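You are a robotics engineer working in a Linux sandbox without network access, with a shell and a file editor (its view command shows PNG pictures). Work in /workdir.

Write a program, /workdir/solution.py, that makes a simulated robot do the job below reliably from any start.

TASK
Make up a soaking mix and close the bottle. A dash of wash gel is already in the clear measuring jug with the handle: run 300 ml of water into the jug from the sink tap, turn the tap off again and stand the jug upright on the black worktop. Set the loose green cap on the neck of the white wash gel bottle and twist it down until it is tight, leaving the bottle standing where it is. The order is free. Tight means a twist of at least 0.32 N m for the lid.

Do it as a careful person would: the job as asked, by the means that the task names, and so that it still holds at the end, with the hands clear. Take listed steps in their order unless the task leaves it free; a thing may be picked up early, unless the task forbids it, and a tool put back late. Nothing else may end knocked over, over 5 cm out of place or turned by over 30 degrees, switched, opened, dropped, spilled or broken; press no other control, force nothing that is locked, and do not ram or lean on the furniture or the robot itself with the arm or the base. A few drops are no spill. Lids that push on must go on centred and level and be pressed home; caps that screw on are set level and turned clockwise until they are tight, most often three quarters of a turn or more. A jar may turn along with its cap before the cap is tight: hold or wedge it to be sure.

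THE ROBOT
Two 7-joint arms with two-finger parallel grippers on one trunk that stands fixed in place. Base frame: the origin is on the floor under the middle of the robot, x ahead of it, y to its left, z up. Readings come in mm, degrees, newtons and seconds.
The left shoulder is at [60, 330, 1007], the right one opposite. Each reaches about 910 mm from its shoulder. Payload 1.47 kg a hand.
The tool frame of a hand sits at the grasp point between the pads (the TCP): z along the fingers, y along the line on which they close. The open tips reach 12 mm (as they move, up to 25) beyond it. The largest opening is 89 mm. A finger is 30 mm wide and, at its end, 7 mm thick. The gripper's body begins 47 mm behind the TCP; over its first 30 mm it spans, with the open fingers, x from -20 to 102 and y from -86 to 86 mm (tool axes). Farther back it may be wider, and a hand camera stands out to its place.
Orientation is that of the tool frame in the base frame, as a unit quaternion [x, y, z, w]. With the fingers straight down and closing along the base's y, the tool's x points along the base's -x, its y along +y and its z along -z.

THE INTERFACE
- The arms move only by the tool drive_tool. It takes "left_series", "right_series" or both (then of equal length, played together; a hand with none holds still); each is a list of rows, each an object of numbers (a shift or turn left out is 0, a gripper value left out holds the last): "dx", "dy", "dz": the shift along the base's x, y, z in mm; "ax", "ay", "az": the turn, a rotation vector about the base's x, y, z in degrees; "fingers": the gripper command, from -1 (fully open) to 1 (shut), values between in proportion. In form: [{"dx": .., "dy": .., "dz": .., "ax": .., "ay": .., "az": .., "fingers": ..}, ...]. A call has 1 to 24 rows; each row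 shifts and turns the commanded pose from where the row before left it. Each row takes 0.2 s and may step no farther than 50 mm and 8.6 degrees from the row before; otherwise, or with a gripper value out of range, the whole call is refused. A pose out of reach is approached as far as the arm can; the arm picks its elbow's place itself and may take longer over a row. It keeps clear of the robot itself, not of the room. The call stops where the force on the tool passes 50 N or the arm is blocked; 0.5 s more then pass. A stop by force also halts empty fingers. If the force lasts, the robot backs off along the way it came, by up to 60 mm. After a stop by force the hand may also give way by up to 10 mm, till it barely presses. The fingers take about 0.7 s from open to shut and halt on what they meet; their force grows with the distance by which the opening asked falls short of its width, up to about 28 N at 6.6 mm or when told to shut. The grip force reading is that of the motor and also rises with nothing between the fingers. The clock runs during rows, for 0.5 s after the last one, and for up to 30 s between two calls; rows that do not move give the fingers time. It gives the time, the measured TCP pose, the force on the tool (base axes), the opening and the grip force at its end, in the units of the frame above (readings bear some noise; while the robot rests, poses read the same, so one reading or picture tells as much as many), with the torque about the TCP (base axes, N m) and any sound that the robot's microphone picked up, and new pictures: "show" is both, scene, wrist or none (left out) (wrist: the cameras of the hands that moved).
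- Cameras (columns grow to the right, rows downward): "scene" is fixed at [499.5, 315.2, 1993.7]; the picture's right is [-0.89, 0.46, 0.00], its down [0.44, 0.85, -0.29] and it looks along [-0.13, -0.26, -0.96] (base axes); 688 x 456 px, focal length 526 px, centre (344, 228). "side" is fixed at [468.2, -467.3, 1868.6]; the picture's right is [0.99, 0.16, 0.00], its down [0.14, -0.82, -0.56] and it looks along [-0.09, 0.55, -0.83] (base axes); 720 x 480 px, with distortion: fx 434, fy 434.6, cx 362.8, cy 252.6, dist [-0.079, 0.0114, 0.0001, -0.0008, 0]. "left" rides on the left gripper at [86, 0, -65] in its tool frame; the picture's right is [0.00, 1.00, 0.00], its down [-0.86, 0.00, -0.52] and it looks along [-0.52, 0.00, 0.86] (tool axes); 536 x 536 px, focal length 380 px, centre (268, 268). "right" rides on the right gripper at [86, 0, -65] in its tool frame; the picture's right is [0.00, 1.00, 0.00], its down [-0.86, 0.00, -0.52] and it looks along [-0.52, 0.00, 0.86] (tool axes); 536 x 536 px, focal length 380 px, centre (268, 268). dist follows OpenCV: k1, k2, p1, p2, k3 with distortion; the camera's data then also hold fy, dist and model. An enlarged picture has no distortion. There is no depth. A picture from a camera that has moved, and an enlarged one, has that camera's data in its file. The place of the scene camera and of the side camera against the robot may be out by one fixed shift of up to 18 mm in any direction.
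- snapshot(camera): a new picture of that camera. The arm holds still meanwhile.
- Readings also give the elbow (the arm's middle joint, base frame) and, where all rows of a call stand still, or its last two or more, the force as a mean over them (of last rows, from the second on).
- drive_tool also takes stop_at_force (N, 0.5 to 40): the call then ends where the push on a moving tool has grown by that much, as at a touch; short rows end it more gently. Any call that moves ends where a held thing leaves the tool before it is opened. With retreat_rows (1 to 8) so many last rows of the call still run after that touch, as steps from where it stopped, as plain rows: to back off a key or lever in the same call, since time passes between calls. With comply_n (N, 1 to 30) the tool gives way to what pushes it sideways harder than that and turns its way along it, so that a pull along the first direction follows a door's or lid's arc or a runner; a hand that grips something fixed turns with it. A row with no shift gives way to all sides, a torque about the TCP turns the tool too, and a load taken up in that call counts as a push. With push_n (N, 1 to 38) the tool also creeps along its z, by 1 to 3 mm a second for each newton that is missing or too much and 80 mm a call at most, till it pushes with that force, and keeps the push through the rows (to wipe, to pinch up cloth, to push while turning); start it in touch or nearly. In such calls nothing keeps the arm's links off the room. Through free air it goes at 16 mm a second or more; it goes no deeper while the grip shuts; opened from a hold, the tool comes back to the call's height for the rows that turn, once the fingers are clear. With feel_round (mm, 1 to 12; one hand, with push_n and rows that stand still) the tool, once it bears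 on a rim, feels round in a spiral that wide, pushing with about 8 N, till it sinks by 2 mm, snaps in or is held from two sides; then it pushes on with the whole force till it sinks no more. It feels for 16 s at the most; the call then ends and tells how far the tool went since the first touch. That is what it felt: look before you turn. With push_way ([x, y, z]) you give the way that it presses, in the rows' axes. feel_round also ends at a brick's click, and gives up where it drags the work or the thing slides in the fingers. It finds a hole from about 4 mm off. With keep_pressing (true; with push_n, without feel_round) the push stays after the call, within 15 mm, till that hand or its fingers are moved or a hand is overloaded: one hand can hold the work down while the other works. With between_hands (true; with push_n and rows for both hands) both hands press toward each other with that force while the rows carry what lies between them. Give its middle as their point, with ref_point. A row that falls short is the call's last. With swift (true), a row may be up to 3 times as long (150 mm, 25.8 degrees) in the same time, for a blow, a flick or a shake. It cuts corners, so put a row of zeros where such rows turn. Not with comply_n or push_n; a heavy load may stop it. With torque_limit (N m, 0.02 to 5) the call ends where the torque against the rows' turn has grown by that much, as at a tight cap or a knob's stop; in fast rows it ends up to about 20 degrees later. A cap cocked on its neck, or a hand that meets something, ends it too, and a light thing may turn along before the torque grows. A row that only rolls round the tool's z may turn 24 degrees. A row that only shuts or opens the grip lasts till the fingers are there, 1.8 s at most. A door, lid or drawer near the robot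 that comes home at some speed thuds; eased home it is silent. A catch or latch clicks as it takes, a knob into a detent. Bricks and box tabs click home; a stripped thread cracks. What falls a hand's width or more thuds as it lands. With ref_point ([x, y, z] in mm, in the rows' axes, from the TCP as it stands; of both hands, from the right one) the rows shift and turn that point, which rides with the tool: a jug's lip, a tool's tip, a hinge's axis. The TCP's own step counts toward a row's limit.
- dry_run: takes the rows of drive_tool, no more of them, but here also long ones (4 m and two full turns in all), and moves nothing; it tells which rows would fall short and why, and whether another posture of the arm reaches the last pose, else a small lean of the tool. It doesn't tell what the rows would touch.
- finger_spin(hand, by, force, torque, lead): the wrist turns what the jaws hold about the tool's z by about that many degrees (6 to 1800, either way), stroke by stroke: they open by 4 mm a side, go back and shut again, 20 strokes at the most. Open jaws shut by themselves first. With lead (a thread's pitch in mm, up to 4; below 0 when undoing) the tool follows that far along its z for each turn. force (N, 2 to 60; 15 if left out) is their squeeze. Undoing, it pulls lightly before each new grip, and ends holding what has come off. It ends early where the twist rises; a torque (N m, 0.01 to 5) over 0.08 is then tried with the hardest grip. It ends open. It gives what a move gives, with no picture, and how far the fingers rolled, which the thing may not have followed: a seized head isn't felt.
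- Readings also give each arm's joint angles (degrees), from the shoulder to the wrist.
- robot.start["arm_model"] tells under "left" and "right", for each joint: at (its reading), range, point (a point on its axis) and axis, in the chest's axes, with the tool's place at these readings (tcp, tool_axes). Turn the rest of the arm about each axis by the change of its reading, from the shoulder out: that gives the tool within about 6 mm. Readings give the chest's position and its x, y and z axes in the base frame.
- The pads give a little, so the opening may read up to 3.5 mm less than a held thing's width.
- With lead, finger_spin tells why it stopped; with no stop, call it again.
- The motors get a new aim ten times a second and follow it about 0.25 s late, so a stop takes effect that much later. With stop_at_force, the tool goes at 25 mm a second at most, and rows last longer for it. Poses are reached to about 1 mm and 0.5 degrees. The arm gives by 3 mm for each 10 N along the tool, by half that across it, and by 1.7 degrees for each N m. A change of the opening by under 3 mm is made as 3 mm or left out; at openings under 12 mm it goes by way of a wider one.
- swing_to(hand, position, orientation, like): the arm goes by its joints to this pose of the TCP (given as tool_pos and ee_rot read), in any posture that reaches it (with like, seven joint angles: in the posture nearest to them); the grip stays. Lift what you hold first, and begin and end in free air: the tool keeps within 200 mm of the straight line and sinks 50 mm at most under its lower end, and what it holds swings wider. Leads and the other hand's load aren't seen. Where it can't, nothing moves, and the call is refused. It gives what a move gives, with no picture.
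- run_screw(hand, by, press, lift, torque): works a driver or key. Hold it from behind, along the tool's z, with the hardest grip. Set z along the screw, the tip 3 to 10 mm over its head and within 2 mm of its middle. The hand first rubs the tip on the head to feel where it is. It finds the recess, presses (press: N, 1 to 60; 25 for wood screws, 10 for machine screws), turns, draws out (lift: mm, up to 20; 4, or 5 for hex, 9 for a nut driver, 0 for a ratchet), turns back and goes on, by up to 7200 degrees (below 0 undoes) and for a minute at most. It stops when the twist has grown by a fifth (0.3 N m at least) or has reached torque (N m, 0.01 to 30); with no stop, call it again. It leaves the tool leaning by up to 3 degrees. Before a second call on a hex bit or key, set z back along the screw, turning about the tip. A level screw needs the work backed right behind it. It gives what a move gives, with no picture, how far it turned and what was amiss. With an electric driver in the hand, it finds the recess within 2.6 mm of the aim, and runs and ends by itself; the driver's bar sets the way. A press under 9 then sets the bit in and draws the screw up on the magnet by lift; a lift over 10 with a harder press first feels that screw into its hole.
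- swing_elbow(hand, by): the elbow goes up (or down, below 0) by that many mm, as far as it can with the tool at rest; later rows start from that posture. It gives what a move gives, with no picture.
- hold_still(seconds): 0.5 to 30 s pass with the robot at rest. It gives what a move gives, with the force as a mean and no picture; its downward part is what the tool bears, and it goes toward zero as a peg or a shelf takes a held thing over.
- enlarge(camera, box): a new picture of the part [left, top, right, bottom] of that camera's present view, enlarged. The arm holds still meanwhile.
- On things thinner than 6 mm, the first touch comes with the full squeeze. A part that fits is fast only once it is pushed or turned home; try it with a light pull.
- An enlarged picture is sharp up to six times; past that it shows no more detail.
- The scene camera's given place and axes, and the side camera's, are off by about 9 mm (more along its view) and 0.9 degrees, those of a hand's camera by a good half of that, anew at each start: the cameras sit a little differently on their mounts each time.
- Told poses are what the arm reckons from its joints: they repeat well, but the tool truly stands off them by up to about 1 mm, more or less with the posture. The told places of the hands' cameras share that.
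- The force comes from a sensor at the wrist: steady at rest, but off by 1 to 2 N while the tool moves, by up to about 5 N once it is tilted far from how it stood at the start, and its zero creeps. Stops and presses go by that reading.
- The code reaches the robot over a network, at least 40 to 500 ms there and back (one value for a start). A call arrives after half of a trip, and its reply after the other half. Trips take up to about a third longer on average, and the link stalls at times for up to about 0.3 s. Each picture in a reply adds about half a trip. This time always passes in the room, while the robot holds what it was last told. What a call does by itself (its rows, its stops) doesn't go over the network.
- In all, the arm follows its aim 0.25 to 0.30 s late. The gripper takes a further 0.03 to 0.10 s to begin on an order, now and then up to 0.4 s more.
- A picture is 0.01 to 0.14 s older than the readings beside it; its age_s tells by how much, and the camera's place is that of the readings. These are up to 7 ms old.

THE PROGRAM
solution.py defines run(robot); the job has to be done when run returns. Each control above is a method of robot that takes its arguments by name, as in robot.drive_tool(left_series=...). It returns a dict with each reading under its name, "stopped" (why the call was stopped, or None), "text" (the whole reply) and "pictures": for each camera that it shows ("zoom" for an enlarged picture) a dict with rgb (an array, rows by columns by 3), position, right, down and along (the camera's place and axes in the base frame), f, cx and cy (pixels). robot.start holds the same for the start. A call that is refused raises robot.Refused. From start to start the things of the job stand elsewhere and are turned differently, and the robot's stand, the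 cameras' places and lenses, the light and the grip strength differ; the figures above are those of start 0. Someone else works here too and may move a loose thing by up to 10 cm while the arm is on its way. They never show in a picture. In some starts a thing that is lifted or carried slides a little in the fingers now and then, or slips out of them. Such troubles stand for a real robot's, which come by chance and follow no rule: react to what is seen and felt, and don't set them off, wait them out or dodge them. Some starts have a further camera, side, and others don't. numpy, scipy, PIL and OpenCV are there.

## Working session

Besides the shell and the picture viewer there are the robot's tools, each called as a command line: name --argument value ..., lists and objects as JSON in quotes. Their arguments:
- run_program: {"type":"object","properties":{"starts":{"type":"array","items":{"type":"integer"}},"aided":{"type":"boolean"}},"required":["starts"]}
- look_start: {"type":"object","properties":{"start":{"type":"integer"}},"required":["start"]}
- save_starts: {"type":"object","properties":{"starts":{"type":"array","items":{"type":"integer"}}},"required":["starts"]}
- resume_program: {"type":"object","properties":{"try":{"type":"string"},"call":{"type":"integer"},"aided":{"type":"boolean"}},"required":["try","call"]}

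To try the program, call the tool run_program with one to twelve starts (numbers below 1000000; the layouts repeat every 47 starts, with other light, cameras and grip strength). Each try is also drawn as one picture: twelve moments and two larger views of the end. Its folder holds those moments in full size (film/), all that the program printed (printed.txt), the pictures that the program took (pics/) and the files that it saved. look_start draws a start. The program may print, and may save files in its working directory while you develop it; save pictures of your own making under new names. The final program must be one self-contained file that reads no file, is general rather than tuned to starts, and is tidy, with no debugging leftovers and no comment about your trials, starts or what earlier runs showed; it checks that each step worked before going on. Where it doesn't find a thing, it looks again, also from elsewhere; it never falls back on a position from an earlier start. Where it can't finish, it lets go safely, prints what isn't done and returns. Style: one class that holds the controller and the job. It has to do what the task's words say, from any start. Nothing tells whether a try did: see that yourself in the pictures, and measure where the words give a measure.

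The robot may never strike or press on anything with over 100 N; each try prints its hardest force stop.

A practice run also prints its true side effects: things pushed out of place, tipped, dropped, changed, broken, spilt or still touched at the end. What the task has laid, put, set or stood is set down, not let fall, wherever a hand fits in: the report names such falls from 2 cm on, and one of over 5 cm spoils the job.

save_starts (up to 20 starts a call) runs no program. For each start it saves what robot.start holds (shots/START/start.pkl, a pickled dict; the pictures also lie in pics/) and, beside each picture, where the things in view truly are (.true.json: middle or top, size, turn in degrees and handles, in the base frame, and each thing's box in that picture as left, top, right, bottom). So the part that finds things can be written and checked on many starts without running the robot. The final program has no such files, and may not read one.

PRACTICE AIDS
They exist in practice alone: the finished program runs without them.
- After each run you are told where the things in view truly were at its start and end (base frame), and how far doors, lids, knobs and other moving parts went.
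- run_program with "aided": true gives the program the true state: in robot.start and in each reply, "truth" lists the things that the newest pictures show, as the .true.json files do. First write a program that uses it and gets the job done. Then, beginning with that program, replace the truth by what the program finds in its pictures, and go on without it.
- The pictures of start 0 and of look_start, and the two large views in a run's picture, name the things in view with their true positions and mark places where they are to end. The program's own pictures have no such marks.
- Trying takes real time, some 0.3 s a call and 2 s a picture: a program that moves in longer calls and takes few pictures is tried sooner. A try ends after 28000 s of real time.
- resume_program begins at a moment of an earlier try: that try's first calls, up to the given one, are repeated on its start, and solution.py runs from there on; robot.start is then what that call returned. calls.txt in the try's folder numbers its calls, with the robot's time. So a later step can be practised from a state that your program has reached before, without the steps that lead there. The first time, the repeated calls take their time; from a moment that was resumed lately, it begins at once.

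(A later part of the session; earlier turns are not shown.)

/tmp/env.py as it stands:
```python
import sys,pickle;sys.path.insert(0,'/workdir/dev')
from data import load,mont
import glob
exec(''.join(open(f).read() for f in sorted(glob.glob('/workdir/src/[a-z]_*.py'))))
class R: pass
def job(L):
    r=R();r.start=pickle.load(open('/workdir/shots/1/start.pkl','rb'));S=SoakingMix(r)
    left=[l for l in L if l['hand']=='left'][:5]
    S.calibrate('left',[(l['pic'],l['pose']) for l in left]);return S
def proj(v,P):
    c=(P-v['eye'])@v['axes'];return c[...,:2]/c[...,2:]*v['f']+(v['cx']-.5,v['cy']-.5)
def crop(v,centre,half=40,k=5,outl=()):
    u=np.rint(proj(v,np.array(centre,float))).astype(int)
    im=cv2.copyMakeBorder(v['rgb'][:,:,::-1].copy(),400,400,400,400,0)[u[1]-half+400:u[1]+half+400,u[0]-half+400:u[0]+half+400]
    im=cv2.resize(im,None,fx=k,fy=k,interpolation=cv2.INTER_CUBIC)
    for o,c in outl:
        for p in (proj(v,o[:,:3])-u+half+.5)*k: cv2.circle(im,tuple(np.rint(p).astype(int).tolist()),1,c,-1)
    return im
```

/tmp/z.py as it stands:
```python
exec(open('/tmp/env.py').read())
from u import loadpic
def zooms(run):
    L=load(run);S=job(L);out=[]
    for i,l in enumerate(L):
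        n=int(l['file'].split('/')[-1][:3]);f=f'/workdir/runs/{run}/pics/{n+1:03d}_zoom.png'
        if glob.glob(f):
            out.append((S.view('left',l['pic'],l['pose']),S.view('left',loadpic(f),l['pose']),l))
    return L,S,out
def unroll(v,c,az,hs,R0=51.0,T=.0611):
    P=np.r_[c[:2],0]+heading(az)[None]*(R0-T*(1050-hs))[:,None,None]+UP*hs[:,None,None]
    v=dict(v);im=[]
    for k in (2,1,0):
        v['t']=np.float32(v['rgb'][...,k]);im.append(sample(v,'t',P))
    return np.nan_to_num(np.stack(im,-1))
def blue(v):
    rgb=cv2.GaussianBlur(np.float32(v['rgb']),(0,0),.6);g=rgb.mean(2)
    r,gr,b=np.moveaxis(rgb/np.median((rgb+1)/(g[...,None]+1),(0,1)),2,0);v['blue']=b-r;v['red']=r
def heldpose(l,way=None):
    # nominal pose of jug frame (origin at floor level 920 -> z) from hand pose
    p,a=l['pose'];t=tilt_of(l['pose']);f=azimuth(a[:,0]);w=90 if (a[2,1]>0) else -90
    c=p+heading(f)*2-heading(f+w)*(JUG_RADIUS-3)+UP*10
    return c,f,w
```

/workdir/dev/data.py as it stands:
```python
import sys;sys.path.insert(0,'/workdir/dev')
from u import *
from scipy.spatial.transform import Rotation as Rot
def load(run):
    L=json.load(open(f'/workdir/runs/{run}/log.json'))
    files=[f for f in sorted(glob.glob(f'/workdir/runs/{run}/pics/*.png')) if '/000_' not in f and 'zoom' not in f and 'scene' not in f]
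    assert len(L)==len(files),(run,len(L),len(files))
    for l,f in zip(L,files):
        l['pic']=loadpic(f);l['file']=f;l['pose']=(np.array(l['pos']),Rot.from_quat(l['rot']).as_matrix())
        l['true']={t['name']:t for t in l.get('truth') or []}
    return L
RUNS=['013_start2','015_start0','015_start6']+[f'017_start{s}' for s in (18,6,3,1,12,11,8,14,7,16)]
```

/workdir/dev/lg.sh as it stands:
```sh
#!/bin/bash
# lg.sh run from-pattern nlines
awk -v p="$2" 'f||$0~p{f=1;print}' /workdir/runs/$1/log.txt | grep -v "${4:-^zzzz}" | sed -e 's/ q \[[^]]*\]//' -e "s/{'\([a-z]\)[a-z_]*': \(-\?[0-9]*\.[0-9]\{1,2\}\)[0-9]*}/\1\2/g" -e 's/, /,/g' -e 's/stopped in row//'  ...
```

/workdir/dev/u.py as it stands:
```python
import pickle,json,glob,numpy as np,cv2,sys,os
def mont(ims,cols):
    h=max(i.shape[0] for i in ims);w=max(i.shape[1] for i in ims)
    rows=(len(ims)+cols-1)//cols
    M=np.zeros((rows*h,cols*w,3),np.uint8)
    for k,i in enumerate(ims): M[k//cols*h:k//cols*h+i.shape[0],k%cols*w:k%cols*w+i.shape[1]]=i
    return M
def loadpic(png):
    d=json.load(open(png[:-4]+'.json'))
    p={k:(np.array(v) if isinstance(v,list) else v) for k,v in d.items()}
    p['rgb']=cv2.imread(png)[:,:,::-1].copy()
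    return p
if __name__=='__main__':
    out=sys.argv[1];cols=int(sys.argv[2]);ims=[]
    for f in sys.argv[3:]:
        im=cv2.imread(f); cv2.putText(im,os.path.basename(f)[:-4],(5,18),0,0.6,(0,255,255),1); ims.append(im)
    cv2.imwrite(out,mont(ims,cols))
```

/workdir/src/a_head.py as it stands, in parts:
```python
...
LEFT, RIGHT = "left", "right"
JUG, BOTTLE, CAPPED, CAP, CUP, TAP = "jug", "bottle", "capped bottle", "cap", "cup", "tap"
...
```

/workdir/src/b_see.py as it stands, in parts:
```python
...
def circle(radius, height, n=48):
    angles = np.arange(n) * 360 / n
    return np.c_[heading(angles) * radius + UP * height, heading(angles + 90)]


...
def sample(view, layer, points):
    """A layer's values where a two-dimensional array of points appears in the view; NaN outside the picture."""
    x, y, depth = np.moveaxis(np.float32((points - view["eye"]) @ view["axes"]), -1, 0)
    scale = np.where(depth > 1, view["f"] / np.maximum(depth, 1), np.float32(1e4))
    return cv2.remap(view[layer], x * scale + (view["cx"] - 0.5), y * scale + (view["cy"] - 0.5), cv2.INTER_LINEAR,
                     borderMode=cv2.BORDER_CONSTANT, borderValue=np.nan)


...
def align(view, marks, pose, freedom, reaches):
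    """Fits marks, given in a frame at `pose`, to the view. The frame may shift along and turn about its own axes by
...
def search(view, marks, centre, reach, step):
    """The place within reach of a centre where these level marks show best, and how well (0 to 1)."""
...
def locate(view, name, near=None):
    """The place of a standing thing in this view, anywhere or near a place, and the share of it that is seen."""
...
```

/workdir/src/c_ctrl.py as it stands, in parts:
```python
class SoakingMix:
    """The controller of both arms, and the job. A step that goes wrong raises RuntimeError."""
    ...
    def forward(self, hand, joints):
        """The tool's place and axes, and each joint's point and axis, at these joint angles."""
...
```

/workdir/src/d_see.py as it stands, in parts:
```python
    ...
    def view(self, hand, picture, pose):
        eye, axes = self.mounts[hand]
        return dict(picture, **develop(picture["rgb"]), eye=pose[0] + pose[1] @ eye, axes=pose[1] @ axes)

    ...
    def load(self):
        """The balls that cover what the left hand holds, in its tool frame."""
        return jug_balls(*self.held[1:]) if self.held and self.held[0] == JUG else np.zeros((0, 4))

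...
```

View /tmp/m.png

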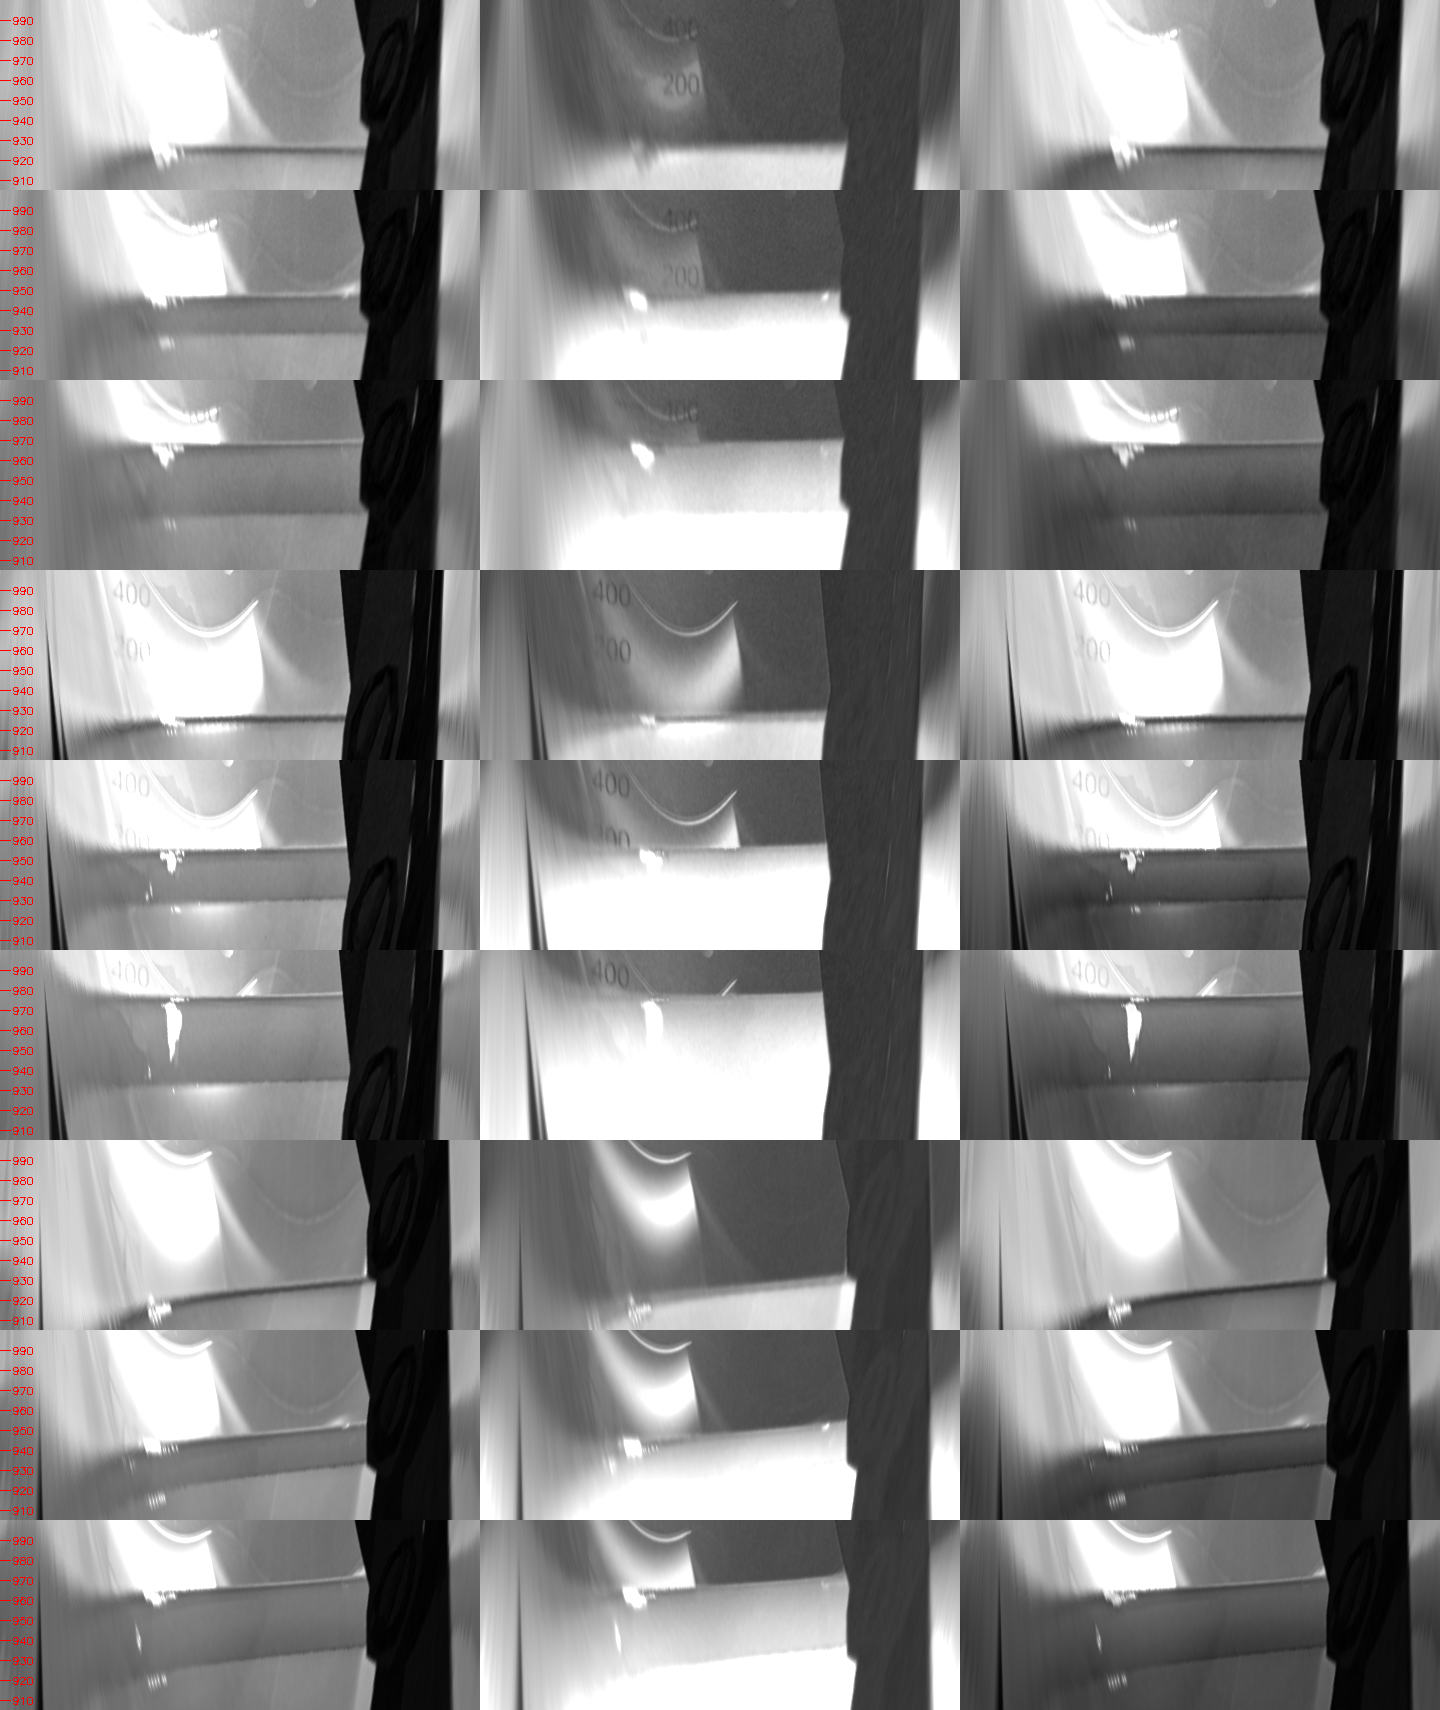

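```bash
cd /workdir && cat > /tmp/g1.py <<'E'
exec(open('/tmp/z.py').read())
T=.061
def r_at(z): return 52-T*(1050-z)
def vol(z): return np.pi/(3*T)*r_at(z)**3/1000
def gauge(v,c,z0,reaches=(16,8,4,3)):
    r=r_at(z0);foot=np.r_[c[:2],c[2]-1050+z0]
    (s,_),sh=align(v,[(circle(r,0,120),'grey',less_inside)],(foot,np.eye(3)),(5,5,10,0,0,0),reaches)
    k=r/(v['eye'][2]-s[2])
    return z0+(s[2]-foot[2])*k/(k+T),sh,s[:2]-c[:2]
if __name__=='__main__':
  for run in ('027_start0','027_start4','027_start9'):
    L,S,Z=zooms(run)
    for (v,z,l),z0 in zip(Z[:3],(926,948,970)):
        c,f,w=heldpose(l)
        print(run,z0,*['%.1f (%.2f)'%gauge(v,c,z0+d)[:2] for d in(-10,-5,0,5,10)],'zoom %.1f (%.2f)'%gauge(z,c,z0,(28,14,7,4))[:2],gauge(v,c,z0)[2].round(1))
E
python3 /tmp/g1.py; grep -n "def align" -A4 src/b_see.py | head -3
```

```text
027_start0 926 926.1 (0.81) 926.3 (0.80) 926.5 (0.81) 926.7 (0.81) 926.9 (0.82) zoom 926.4 (0.84) [0.1 0.1]
027_start0 948 947.5 (0.80) 947.6 (0.80) 947.8 (0.79) 947.9 (0.80) 948.1 (0.80) zoom 948.0 (0.79) [-0.2 -0.2]
027_start0 970 968.8 (0.78) 968.9 (0.78) 969.0 (0.78) 969.1 (0.78) 969.2 (0.78) zoom 969.3 (0.82) [-0.3 -0.4]
027_start4 926 926.5 (0.82) 926.8 (0.83) 927.1 (0.83) 927.2 (0.84) 927.5 (0.83) zoom 926.9 (0.79) [-0.3  0.3]
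027_start4 948 956.0 (0.80) 956.1 (0.80) 956.3 (0.79) 956.4 (0.79) 956.5 (0.80) zoom 956.7 (0.80) [-0.9 -0.5]
027_start4 970 968.0 (0.33) 977.8 (0.66) 978.0 (0.78) 978.0 (0.78) 978.1 (0.78) zoom 978.1 (0.67) [-1.2 -0.8]
027_start9 926 925.7 (0.78) 925.9 (0.78) 926.1 (0.77) 926.3 (0.78) 926.5 (0.77) zoom 926.1 (0.78) [-1.5  1. ]
027_start9 948 948.8 (0.82) 948.9 (0.82) 949.1 (0.81) 949.2 (0.82) 949.3 (0.82) zoom 949.3 (0.77) [-1.7  0.4]
027_start9 970 968.8 (0.79) 968.9 (0.79) 969.0 (0.80) 969.1 (0.80) 969.1 (0.80) zoom 969.2 (0.77) [-1.6 -0.1]
76:def align(view, marks, pose, freedom, reaches):
77-    """Fits marks, given in a frame at `pose`, to the view. The frame may shift along and turn about its own axes by
78-    about `freedom`. Returns its pose and the share of the marks that is seen there."""
```

```bash
cd /workdir && cat > /tmp/g2.py <<'E'
__name__='x'
exec(open('/tmp/g1.py').read())
import re
res=[]
for run in [p.split('/')[-1] for p in sorted(glob.glob('/workdir/runs/02[2-6]_*'))]:
  try:
    L=load(run);S=job(L);w=int(re.search(r'jug: (\d+)',open(f'runs/{run}/printed.txt').read())[1])
    k=[i for i,l in enumerate(L) if l['hand']=='left' and l['gap']<15];s=f'{run} w {w} gel'
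    out=[]
    for i,z0 in ((k[0]-1,927),(k[-1]+1,972)):
        v=S.view('left',L[i]['pic'],L[i]['pose']);p,sh=locate(v,JUG);c=np.r_[p[:2],1050]
        g=gauge(v,c,z0,(8,6,4,3));g=gauge(v,c,g[0],(4,3,3));out.append(g[0]);s+=' %.1f (%.2f)'%g[:2]
    l=L[k[-1]];v=S.view('left',l['pic'],l['pose']);s+=' held gel %.1f (%.2f)'%gauge(v,heldpose(l)[0],927)[:2]
    print(s,'-> %.0f'%(vol(out[1])-vol(out[0])));res.append((vol(out[1])-vol(out[0]))/w)
  except Exception as e: print(run,'--',repr(e)[:50])
print(np.median(res),np.percentile(res,[25,75]))
E
python3 /tmp/g2.py
```

```text
022_start0 w 305 gel 927.6 (0.66) 970.3 (0.76) held gel 926.4 (0.77) -> 282
022_start1 w 303 gel 927.7 (0.72) 969.5 (0.78) held gel 926.5 (0.78) -> 275
022_start18 w 310 gel 928.1 (0.66) 976.0 (0.75) held gel 927.4 (0.80) -> 319
022_start2 w 298 gel 928.1 (0.80) 973.6 (0.76) held gel 927.0 (0.80) -> 302
022_start3 w 299 gel 926.9 (0.77) 973.9 (0.78) held gel 925.9 (0.72) -> 311
022_start6 w 310 gel 927.5 (0.62) 971.6 (0.81) held gel 923.1 (0.81) -> 291
023_start18 -- TypeError("'NoneType' object is not subscriptable"
023_start3 -- TypeError("'NoneType' object is not subscriptable"
023_start53 -- TypeError("'NoneType' object is not subscriptable"
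024_start0 -- TypeError("'NoneType' object is not subscriptable"
024_start18 -- TypeError("'NoneType' object is not subscriptable"
024_start3 -- TypeError("'NoneType' object is not subscriptable"
024_start47 -- TypeError("'NoneType' object is not subscriptable"
024_start53 -- TypeError("'NoneType' object is not subscriptable"
025_start0 -- TypeError("'NoneType' object is not subscriptable"
025_start18 -- TypeError("'NoneType' object is not subscriptable"
025_start2 -- TypeError("'NoneType' object is not subscriptable"
025_start3 -- TypeError("'NoneType' object is not subscriptable"
026_start10 w 293 gel 927.5 (0.55) 973.2 (0.77) held gel 927.0 (0.67) -> 303
026_start11 w 300 gel 927.9 (0.76) 972.1 (0.83) held gel 927.8 (0.81) -> 293
026_start12 w 317 gel 928.4 (0.71) 972.5 (0.85) held gel 927.5 (0.78) -> 293
026_start13 w 303 gel 927.7 (0.75) 972.1 (0.78) held gel 923.7 (0.58) -> 294
026_start14 w 297 gel 928.1 (0.64) 975.7 (0.73) held gel 927.5 (0.68) -> 317
026_start18 w 301 gel 928.4 (0.70) 974.2 (0.76) held gel 927.4 (0.78) -> 305
026_start4 w 293 gel 927.8 (0.76) 968.3 (0.84) held gel 927.4 (0.83) -> 267
026_start5 w 296 gel 928.0 (0.64) 971.6 (0.76) held gel 926.5 (0.79) -> 289
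026_start6 w 324 gel 927.6 (0.65) 971.9 (0.77) held gel 926.0 (0.75) -> 293
026_start7 w 294 gel 928.5 (0.69) 971.5 (0.73) held gel 926.2 (0.68) -> 285
026_start8 w 296 gel 928.3 (0.66) 971.1 (0.72) held gel 927.0 (0.69) -> 283
026_start9 w 305 gel 927.1 (0.72) 971.5 (0.79) held gel 926.5 (0.80) -> 293
0.9691167458167556 [0.92861764 1.0125107 ]
```

```bash
cd /workdir && python3 - <<'E'
exec(open('/tmp/env.py').read())
np.set_printoptions(precision=2,suppress=True,linewidth=150)
r=R();r.start=pickle.load(open('shots/1/start.pkl','rb'));S=SoakingMix(r)
for h in (LEFT,RIGHT):
    p,a,P,A=S.forward(h,np.zeros(7));print(h,p);print(np.c_[P,A,S.arms[h]['limits'].T])
print([k for k in r.start]); print(r.start['pictures']['left'].keys())
E
dev/lg.sh 026_start10 hold_bottle 14; grep -n -m3 -A8 ">> hold_bottle" runs/026_start10/log.txt | grep -o "r n=.*" | sed 's/F \[.*q/q/' | head; dev/lg.sh 027_start4 "<< fill_jug" 20; cat runs/027_start4/calls.txt | sed -n 50,58p | cut -c1-150
```

```text
left [ -41.22  329.97 1889.29]
[[  59.9   330.   1007.1     0.      0.     -1.   -175.    175.  ]
 [  59.9   330.   1007.1    -0.      1.      0.   -116.    118.  ]
 [  59.9   330.04 1300.15    0.     -0.     -1.   -175.    175.  ]
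 [ 112.37  329.99 1300.06   -0.      1.      0.     -3.    181.  ]
 [  34.76  330.01 1642.53    0.      0.     -1.   -175.    175.  ]
 [  34.76  330.01 1642.53   -0.      1.      0.    -95.    178.  ]
 [ -41.27  329.94 1739.49    0.      0.     -1.   -175.    175.  ]]
right [ -41.14 -329.99 1889.32]
[[  59.9  -330.   1007.1     0.      0.      1.   -175.    175.  ]
 [  59.9  -330.   1007.1     0.      1.      0.   -116.    118.  ]
 [  59.92 -329.98 1300.1     0.      0.      1.   -175.    175.  ]
 [ 112.42 -330.04 1300.11   -0.      1.      0.     -3.    181.  ]
 [  34.93 -330.01 1642.55   -0.     -0.      1.   -175.    175.  ]
 [  34.93 -330.01 1642.55   -0.      1.      0.    -95.    178.  ]
 [ -41.12 -330.   1739.52    0.     -0.      1.   -175.    175.  ]]
['stopped', 'text', 'time', 'left_tool_pos', 'left_ee_rot', 'left_wrist_force', 'left_wrist_torque', 'left_finger_gap', 'left_grasp_force', 'left_joint angles', 'left_elbow', 'right_tool_pos', 'right_ee_rot', 'right_wrist_force', 'right_wrist_torque', 'right_finger_gap', 'right_grasp_force', 'right_joint angles', 'right_elbow', 'chest position', 'chest axes', 'pictures', 'arm_model']
dict_keys(['position', 'right', 'down', 'along', 'f', 'cx', 'cy', 'age_s', 'rgb'])
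>> hold_bottle
 187.8 r n=1 f-1.0 [546.6,-377.5,1315.8] F [-1.1,-0.7,-0.6] T [0.1,-0.17,0.02] g 88.7 0.0 
 195.2 r n=27 [492.0,325.8,1046.9] F [0.1,0.0,0.9] T [-0.1,0.08,0.0] g 88.7 0.1 STOP 3 (right hand): the force on the tool passed its limit at 50 N (the readings are from
!! hold_bottle RuntimeError('the right hand did not arrive: 3 (right hand): the force on the tool passed its limit at 50 N (the readings are from after the stop); the com
!! close_bottle RuntimeError('the right hand did not arrive: 3 (right hand): the force on the tool passed its limit at 50 N (the readings are from after the stop); the co
>> close_bottle
>> survey
 198.3 l n=12 [385.7,381.8,1318.1] F [-0.3,0.1,0.3] T [0.0,-0.05,-0.02] g 52.5 0.1 
 PIC 19 [('measuring ju',[532.0,91.0,985.0],137.0,0),('wash gel bot',[544.0,390.0,1019.0],57.0,0),('lid',[544.0,390.0,1116.0],156.0,0)]
 202.4 l n=7 [550.8,393.1,1286.4] F [0.0,0.0,0.8] T [0.03,0.02,-0.01] g 52.5 0.0 
 PIC 20 [('measuring ju',[532.0,91.0,985.0],137.0,0),('wash gel bot',[544.0,390.0,1019.0],57.0,0),('lid',[544.0,390.0,1116.0],156.0,0)]
 206.9 l n=10 [553.0,136.4,1286.0] F [-0.3,0.0,0.1] T [0.03,-0.04,-0.01] g 52.5 0.0 
 PIC 21 [('measuring ju',[532.0,91.0,985.0],137.0,0),('wash gel bot',[544.0,390.0,1019.0],57.0,0),('lid',[544.0,390.0,1116.0],156.0,0)]
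 210.8 l n=7 [388.7,117.9,1317.3] F [-0.3,0.2,-0.1] T [0.0,-0.06,-0.02] g 52.5 0.0 
r n=1  {'fingers': -1.0} [546.6, -377.5, 1315.8] q [21, -23, -28, 100, 19, 59, -22]  
r n=27   [492.0, 325.8, 1046.9] q [35, 57, 46, 86, 13, -53, -46]  STOP stopped in row 3 (right hand): the force on the tool passed its limit at 50 N (the readings are from after the stop); the commanded pose is now the measured one
r n=1  {'fingers': -1.0} [491.8, 325.8, 1046.2] q [35, 57, 46, 86, 14, -53, -46]  
r n=19   [488.6, 323.3, 1039.1] q [34, 58, 47, 88, 14, -54, -47]  STOP stopped in row 19 (right hand): the arm was blocked; the commanded pose is now the measured one
r n=1  {'fingers': -1.0} [488.7, 323.2, 1039.0] q [34, 57, 47, 88, 14, -54, -47]  
r n=19   [482.5, 328.7, 1049.8] q [34, 58, 50, 87, 14, -54, -49]  STOP stopped in row 19 (right hand): the arm was blocked; the commanded pose is now the measured one
<< fill_jug None cpu 1.5 water 300.0
 195.3 l n=1 f-1.0 [560.1,37.4,1104.8] F [-0.9,-0.8,-0.3] T [0.08,-0.12,0.07] g 88.8 0.2 
 197.7 l n=4 [478.3,131.1,1124.5] F [-1.1,-0.6,-0.2] T [0.03,-0.1,0.11] g 88.8 0.1 
 PIC 15 [('measuring ju',[592.0,99.0,985.0],61.0,0),('wash gel bot',[508.0,296.0,1019.0],-175.0,0),('sink tap',[824.0,-333.0,997.0],-0.0,None),('lid',[620.0,300.0,928.0],
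 202.4 l n=8 [475.7,34.1,1122.9] F [1.3,-2.0,-1.8] T [0.23,-0.12,0.27] g 88.8 0.1 
 PIC 16 [('measuring ju',[592.0,99.0,985.0],61.0,0),('wash gel bot',[508.0,296.0,1019.0],-175.0,0),('sink tap',[824.0,-333.0,997.0],-0.0,None),('lid',[620.0,300.0,928.0],
 207.9 l n=15 [554.1,193.3,1124.0] F [-3.0,2.0,6.6] T [0.52,0.02,0.29] g 88.8 0.1 
 PIC 17 [('measuring ju',[592.0,99.0,985.0],61.0,0),('wash gel bot',[514.0,302.0,1021.0],-175.0,5),('sink tap',[824.0,-333.0,997.0],-0.0,None),('lid',[620.0,300.0,928.0],
50 73.4 s hold_still
51 74.6 s hold_still
52 75.7 s hold_still
53 76.9 s hold_still
54 77.8 s drive_tool
55 78.9 s hold_still
56 80.1 s hold_still
57 81.3 s hold_still
58 82.4 s hold_still
```

```bash
cd /workdir && python3 - <<'E'
exec(open('/tmp/env.py').read())
import re
np.set_printoptions(precision=0,suppress=True,linewidth=150)
def arm(S,h,q):
    p,a,P,A=S.forward(h,np.array(q,float));s=1 if h==LEFT else -1
    u=A[4]*np.sign(A[4]@(P[4]-P[3]))
    line=np.c_[P[4]-np.arange(0,343,57)[:,None]*u,np.full(7,48)]
    bulge=np.c_[P[4]+s*50*A[5]-np.array([0,60,120])[:,None]*u,np.full(3,48)]
    return line,bulge,P
for run in ['026_start%d'%k for k in (10,5,8,9,11,12,13,14)]:
    r=R();r.start=pickle.load(open(f'shots/{run.split("start")[1]}/start.pkl','rb'));S=SoakingMix(r)
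    t=open(f'runs/{run}/log.txt').read();tap=eval(re.search(r"<< find_sink \{'tap': (\[.*?\])",t)[1]);seen=[]
    for m in re.finditer(r' r n=.*? q (\[.*?\])(.*)',t):
        q=eval(m[1]);line,bulge,P=arm(S,RIGHT,q);B=np.r_[line,bulge];low=B[:,2]-B[:,3]-920
        if low.min()<45 and not any(np.abs(np.subtract(q,s)).max()<3 for s in seen):
            seen.append(q);print(run,q,'low',low,'x',B[:,0]-tap[0],m[2][:12])
E
```

```text
026_start10 [35, 57, 46, 86, 13, -53, -46] low [ 27.  58.  89. 120. 151. 182. 213.  -9.  24.  56.] x [-503. -500. -497. -494. -490. -487. -484. -476. -472. -469.]   STOP stopp
026_start10 [34, 58, 50, 87, 14, -54, -49] low [ 32.  61.  91. 120. 150. 179. 208.  -6.  25.  56.] x [-518. -512. -505. -499. -493. -487. -481. -493. -486. -480.]   STOP stopp
026_start10 [25, 60, 56, 90, 4, -49, -49] low [ 33.  60.  88. 116. 143. 171. 198.  -5.  24.  53.] x [-481. -476. -470. -465. -459. -454. -448. -454. -448. -442.]   STOP stopp
026_start10 [30, 60, 53, 86, 10, -53, -50] low [ 33.  61.  89. 116. 144. 172. 199.  -5.  24.  53.] x [-492. -487. -482. -477. -472. -468. -463. -467. -462. -456.]   STOP stopp
026_start9 [53, 53, 39, 91, 37, -75, -50] low [ 12.  48.  84. 120. 156. 192. 228. -25.  12.  50.] x [-643. -630. -617. -603. -590. -577. -564. -623. -609. -596.]   
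026_start9 [57, 61, 35, 71, 37, -64, -55] low [ 19.  49.  78. 108. 137. 167. 197. -22.   9.  41.] x [-596. -590. -585. -579. -574. -568. -563. -578. -573. -567.]   
026_start11 [95, -72, -82, 151, 30, 41, -108] low [ 86.  98. 110. 121. 133. 145. 157.  39.  51.  63.] x [-399. -422. -445. -468. -491. -514. -537. -414. -438. -463.]   
026_start11 [108, -75, -80, 153, 35, 25, -111] low [ 91. 100. 109. 117. 126. 135. 144.  44.  54.  63.] x [-420. -429. -438. -447. -455. -464. -473. -438. -447. -456.]   
```

```bash
cd /workdir && grep -E "<< find_sink|<< survey" runs/026_start10/log.txt | head -3 | cut -c1-260; grep "STOP.*right hand" runs/026_start10/log.txt | sed 's/(the readings.*//' | cut -c1-230; ls runs/026_start10/film; grep -n "blocked\|50 N" runs/026_start10/calls.txt | head; tail -12 runs/026_start10/printed.txt | cut -c1-250
```

```text
<< find_sink {'tap': [793.8, -276.3, -0.2]} cpu 0.4 water 0.0
<< survey {'tap': [793.8, -276.3, -0.2], 'cup': [667.1, 149.5, 0.0], 'bottle': [546.8, 388.9, 0.0], 'cap': [572.9, 299.4, 0.0], 'jug': [583.7, -13.5, 120.0]} cpu 0.6 water 0.0
<< survey {'tap': [793.8, -276.3, -0.2], 'cup': [666.9, 149.4, 0.0], 'bottle': [546.2, 388.2, 0.0], 'cap': [571.6, 298.2, 0.0], 'jug': [547.0, 76.5, 138.0]} cpu 0.6 water 292.6
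 195.2 r n=27   [492.0, 325.8, 1046.9] F [0.1, 0.0, 0.9] T [-0.1, 0.08, 0.0] g 88.7 0.1 q [35, 57, 46, 86, 13, -53, -46]  STOP stopped in row 3 (right hand): the force on the tool passed its limit at 50 N 
 226.4 r n=19   [488.6, 323.3, 1039.1] F [-0.2, -0.2, 1.0] T [-0.11, 0.08, -0.01] g 88.7 0.1 q [34, 58, 47, 88, 14, -54, -47]  STOP stopped in row 19 (right hand): the arm was blocked; the commanded pose is now the measured one
 258.4 r n=19   [482.5, 328.7, 1049.8] F [0.1, -0.2, 0.7] T [-0.07, 0.06, 0.03] g 88.7 0.0 q [34, 58, 50, 87, 14, -54, -49]  STOP stopped in row 19 (right hand): the arm was blocked; the commanded pose is now the measured one
 286.9 r n=11   [498.2, 321.4, 1049.6] F [0.0, -0.3, 0.6] T [-0.06, 0.03, 0.02] g 88.7 0.2 q [25, 60, 56, 90, 4, -49, -49]  STOP stopped in row 11 (right hand): the arm was blocked; the commanded pose is now the measured one
 313.2 r n=1   [498.5, 322.4, 1050.5] F [0.0, -0.2, 0.5] T [-0.05, 0.03, 0.0] g 88.7 0.0 q [25, 61, 56, 89, 4, -49, -49]  STOP stopped in row 1 (right hand): the arm was blocked; the commanded pose is now the measured one
 339.7 r n=1   [497.1, 323.2, 1054.7] F [0.0, -0.1, 0.8] T [-0.08, 0.06, 0.0] g 88.7 0.1 q [26, 60, 55, 89, 3, -49, -48]  STOP stopped in row 1 (right hand): the arm was blocked (forearm on something outside); the commanded pose i
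 368.0 r n=1   [503.0, 319.7, 1054.0] F [-0.3, 0.1, 1.0] T [-0.09, 0.07, -0.03] g 88.7 0.2 q [27, 60, 54, 88, 5, -50, -48]  STOP stopped in row 1 (right hand): the arm was blocked (forearm on something outside); the commanded pose
 396.2 r n=1   [498.9, 323.3, 1049.9] F [-0.5, 0.0, 1.2] T [-0.11, 0.1, -0.05] g 88.7 0.1 q [30, 60, 53, 86, 10, -53, -50]  STOP stopped in row 1 (right hand): the arm was blocked; the commanded pose is now the measured one
00_0s.png
01_30s.png
02_49s.png
03_72s.png
04_92s.png
05_119s.png
06_144s.png
07_184s.png
08_230s.png
09_290s.png
10_343s.png
11_408s.png
close_bottle: the right hand did not arrive: stopped in row 3 (right hand): the force on the tool passed its limit at 50 N (the readings are from after the stop); the commanded pose is now the measured one
close_bottle: the right hand did not arrive: stopped in row 19 (right hand): the arm was blocked; the commanded pose is now the measured one
close_bottle: the right hand did not arrive: stopped in row 19 (right hand): the arm was blocked; the commanded pose is now the measured one
close_bottle: the right hand did not arrive: stopped in row 11 (right hand): the arm was blocked; the commanded pose is now the measured one
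close_bottle: the right hand did not arrive: stopped in row 1 (right hand): the arm was blocked; the commanded pose is now the measured one
close_bottle: the right hand did not arrive: stopped in row 1 (right hand): the arm was blocked (forearm on something outside); the commanded pose is now the measured one
close_bottle: the right hand did not arrive: stopped in row 1 (right hand): the arm was blocked (forearm on something outside); the commanded pose is now the measured one
close_bottle: the right hand did not arrive: stopped in row 1 (right hand): the arm was blocked; the commanded pose is now the measured one
Water in the jug: 293 ml. Twist on the cap: 0.00 N m.
Not done: the cap
```

View /workdir/runs/026_start10/film.png

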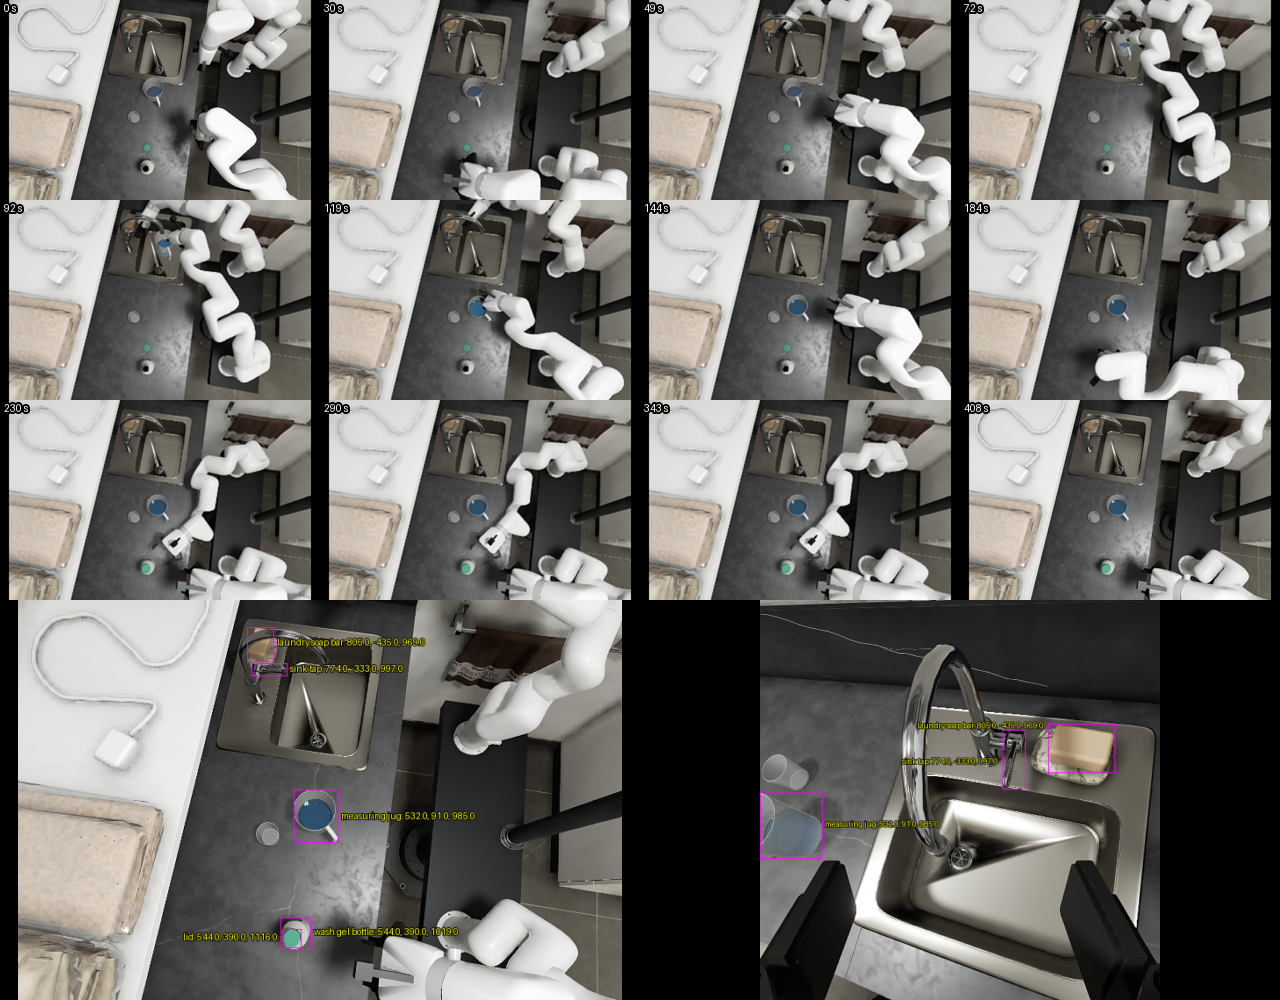

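```bash
cd /workdir && python3 - <<'E'
exec(open('/tmp/env.py').read())
import re
ims=[]
for run in ('026_start10','026_start9','026_start7'):
    L=load(run);S=job(L);t=open(f'runs/{run}/log.txt').read();tap=eval(re.search(r"<< find_sink \{'tap': (\[.*?\])",t)[1]);print(tap)
    l=[l for l in L if l['hand']=='left'][4];v=S.view('left',l['pic'],l['pose'])
    xs=np.arange(-250,-650,-1.);ys=np.arange(600,150,-1.)
    P=np.stack(np.broadcast_arrays(xs[:,None]+tap[0],ys[None]+tap[1],920.),-1)
    im=cv2.cvtColor(np.clip(np.nan_to_num(sample(v,'grey',P))*2,0,255).astype(np.uint8),8)
    for x in range(-260,-650,-20): cv2.line(im,(0,-250-x),(15,-250-x),(0,0,255));cv2.putText(im,str(x),(16,-246-x),0,.35,(0,0,255))
    ims.append(im)
cv2.imwrite('/tmp/m.png',np.hstack(ims))
E
```

```text
[793.8, -276.3, -0.2]
[790.2, -178.8, -0.2]
[742.9, -276.5, -0.1]
```

View /tmp/m.png

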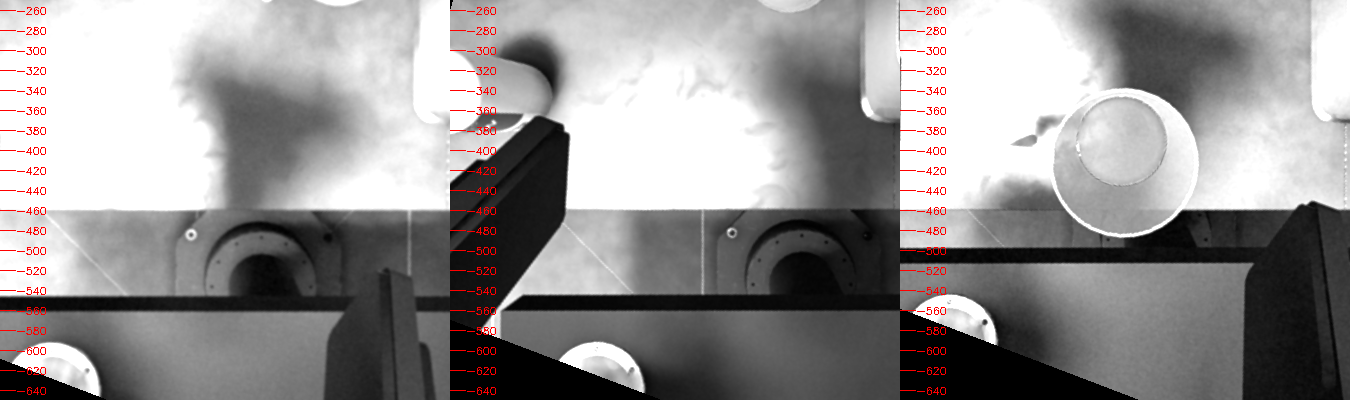

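```bash
cd /workdir && for s in 6 7 18; do echo == $s; grep "PIC" runs/026_start$s/log.txt | grep -o "PIC [0-9]*\|('wash gel bot[^)]*)\|('lid[^)]*)" | tr '\n' ' ' | sed -e 's/PIC/\nPIC/g' -e 's/wash gel bot/b/g' -e 's/\.0//g' | tail -n +17 | awk '{k=$0;sub(/PIC [0-9]*/,"",k); if(k!=p)print; p=k}' | head -14; done; dev/lg.sh 026_start7 ">> palm_stroke" 42 | cut -c1-130
```

```text
== 6
PIC 15 ('b', [699, 413, 1019], 37, 0) 
PIC 16 ('b', [699, 413, 1019], 37, 0) ('lid', [570, 400, 928], -90, 0) 
PIC 17 ('b', [699, 413, 1019], 37, 0) ('lid', [647, 406, 1158], -67, 1) 
PIC 18 ('b', [700, 414, 1019], 37, 0) ('lid', [700, 414, 1116], -67, 0) 
PIC 19 ('b', [700, 415, 1019], 33, 0) ('lid', [700, 415, 1114], 69, 0) 
PIC 20 ('b', [701, 416, 1019], 13, 0) ('lid', [701, 416, 1114], 9, 0) 
== 7
PIC 15 ('b', [435, 445, 1019], -15, 0) ('lid', [520, 300, 928], -90, 0) 
PIC 17 ('b', [435, 445, 1019], -15, 0) ('lid', [387, 431, 1158], -69, 0) 
PIC 18 ('b', [434, 444, 1019], -15, 0) ('lid', [434, 444, 1116], -69, 0) 
PIC 19 ('b', [437, 444, 1019], -38, 0) ('lid', [437, 444, 1114], 66, 0) 
PIC 20 ('b', [437, 443, 1019], -60, 0) ('lid', [437, 443, 1114], -14, 0) 
PIC 27 ('b', [435, 445, 1019], -91, 0) ('lid', [435, 445, 1114], -45, 0) 
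PIC 34 ('b', [432, 447, 1019], -122, 0) ('lid', [432, 447, 1114], -77, 0) 
PIC 41 ('b', [429, 448, 1019], -154, 0) ('lid', [429, 448, 1114], -108, 0) 
PIC 48 ('b', [426, 449, 1019], 175, 0) ('lid', [426, 449, 1114], -140, 0) 
PIC 55 ('b', [424, 451, 1019], 143, 0) ('lid', [424, 451, 1114], -171, 0) 
PIC 62 ('b', [421, 452, 1019], 112, 0) ('lid', [421, 452, 1114], 157, 0) 
PIC 69 ('b', [418, 453, 1019], 81, 0) ('lid', [418, 453, 1114], 126, 0) 
== 18
PIC 15 ('b', [717, 407, 1019], 159, 0) 
PIC 16 ('b', [717, 407, 1019], 159, 0) ('lid', [570, 350, 928], -90, 0) 
PIC 17 ('b', [717, 407, 1019], 159, 0) ('lid', [668, 400, 1157], -85, 0) 
PIC 18 ('b', [718, 406, 1019], 159, 0) ('lid', [718, 406, 1116], -85, 0) 
PIC 19 ('b', [719, 409, 1019], 150, 0) ('lid', [719, 409, 1114], 50, 0) 
PIC 20 ('b', [718, 408, 1019], 134, 0) ('lid', [718, 408, 1114], -10, 0) 
>> palm_stroke
 wrench -0.018 [-0.36 0.53 0.15]
 236.8 l n=2 [451.3,469.5,1080.2] F [-1.8,0.4,8.8] T [-0.26,0.08,-0.06] g 88.9 0.1 
 wrench -0.006 [-1.72 0.22 8.93]
 239.2 l n=2 [452.1,469.9,1080.0] F [-4.1,0.3,25.6] T [-0.56,0.38,-0.07] g 88.9 0.1 
 wrench 0.018 [-4. 0.16 25.52]
 241.5 l n=2 [452.0,469.6,1079.7] F [-5.5,-0.1,42.4] T [-0.8,0.73,-0.1] g 88.9 0.0 
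 wrench 0.024 [-5.61 -0.14 42.48]
 243.9 l n=2 [452.1,469.5,1079.6] F [-3.8,0.7,45.2] T [-0.9,0.88,-0.08] g 88.9 0.0 
 wrench 0.014 [-4.95 0.67 45.58]
 246.3 l n=2 [452.1,469.5,1079.6] F [-2.4,0.9,45.4] T [-0.93,0.92,-0.08] g 88.9 0.1 
 wrench -0.012 [-2.4 0.64 45.42]
 250.0 l n=9 [454.9,467.2,1079.4] F [0.5,1.9,44.8] T [-0.84,1.12,0.02] g 88.9 0.0 
 wrench 0.033 [-0.72 1.18 45.16]
 253.8 l n=9 [457.3,465.0,1079.3] F [0.9,1.4,44.5] T [-0.77,1.08,0.02] g 88.9 0.1 
 wrench 0.014 [ 1.07 1.2 44.52]
 257.5 l n=9 [459.7,462.6,1079.5] F [-1.0,-0.3,45.9] T [-0.62,1.11,0.02] g 88.9 0.0 
 wrench 0.005 [-0.86 -0.43 45.94]
 261.4 l n=9 [461.6,459.9,1079.3] F [2.6,1.0,45.5] T [-0.61,1.26,0.03] g 88.9 0.1 
 wrench 0.011 [ 2.41 0.89 45.37]
 265.1 l n=9 [463.3,456.3,1079.3] F [-1.2,-0.6,45.9] T [-0.48,1.13,0.03] g 88.9 0.1 
 wrench 0.002 [-1.02 -0.74 45.99]
 268.9 l n=9 [464.8,453.3,1079.4] F [1.4,0.8,46.2] T [-0.43,1.31,0.07] g 88.9 0.1 
 wrench 0.052 [ 1.76 0.65 45.76]
 272.8 l n=9 [465.6,450.1,1079.0] F [-2.0,-1.1,45.8] T [-0.2,1.16,0.21] g 88.9 0.0 
 wrench 0.134 [-1.65 -0.77 45.95]
 276.6 l n=9 [466.0,446.7,1079.3] F [-0.7,-0.3,44.8] T [-0.27,1.21,0.35] g 88.9 0.1 
 wrench 0.175 [ 0.8 -0.59 45.86]
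 280.4 l n=9 [466.0,443.5,1078.9] F [-0.7,0.3,44.9] T [-0.15,1.23,0.38] g 88.9 0.1 
 wrench 0.278 [-0.59 0.18 45.02]
 284.1 l n=9 [465.6,440.3,1079.0] F [-1.2,0.1,47.1] T [-0.07,1.28,0.39] g 88.9 0.0 
 wrench 0.264 [-1.04 0.19 47.03]
 288.1 l n=9 [465.0,436.5,1079.1] F [0.5,0.0,45.1] T [0.0,1.3,0.35] g 88.9 0.0 
 wrench 0.258 [ 0.74 -0.12 45.02]
 291.8 l n=9 [463.9,432.9,1078.8] F [0.3,-1.4,46.0] T [0.19,1.34,0.44] g 88.9 0.0 
 wrench 0.284 [ 0.1 -1.21 46.28]
 294.6 l n=4 [460.1,432.1,1080.4] F [0.7,1.0,2.7] T [-0.05,0.1,-0.03] g 88.9 0.1 
<< palm_stroke 0.30146548417717184 cpu 0.2 water 293.6
<< tighten_pressed 0.30146548417717184 cpu 0.4 water 293.6
 295.6 l n=1 f-1.0 [459.9,432.4,1080.4] F [0.4,0.5,3.2] T [0.02,0.07,-0.04] g 88.9 0.0 
 297.6 l n=6 [458.9,430.0,1154.0] F [-0.1,0.3,0.5] T [-0.03,0.01,-0.03] g 88.9 0.1 
 PIC 20 [('measuring ju',[477.0,101.0,985.0],112.0,0),('wash gel bot',[437.0,443.0,1019.0],-60.0,0),('lid',[437.0,443.0,1114.0],-1
```

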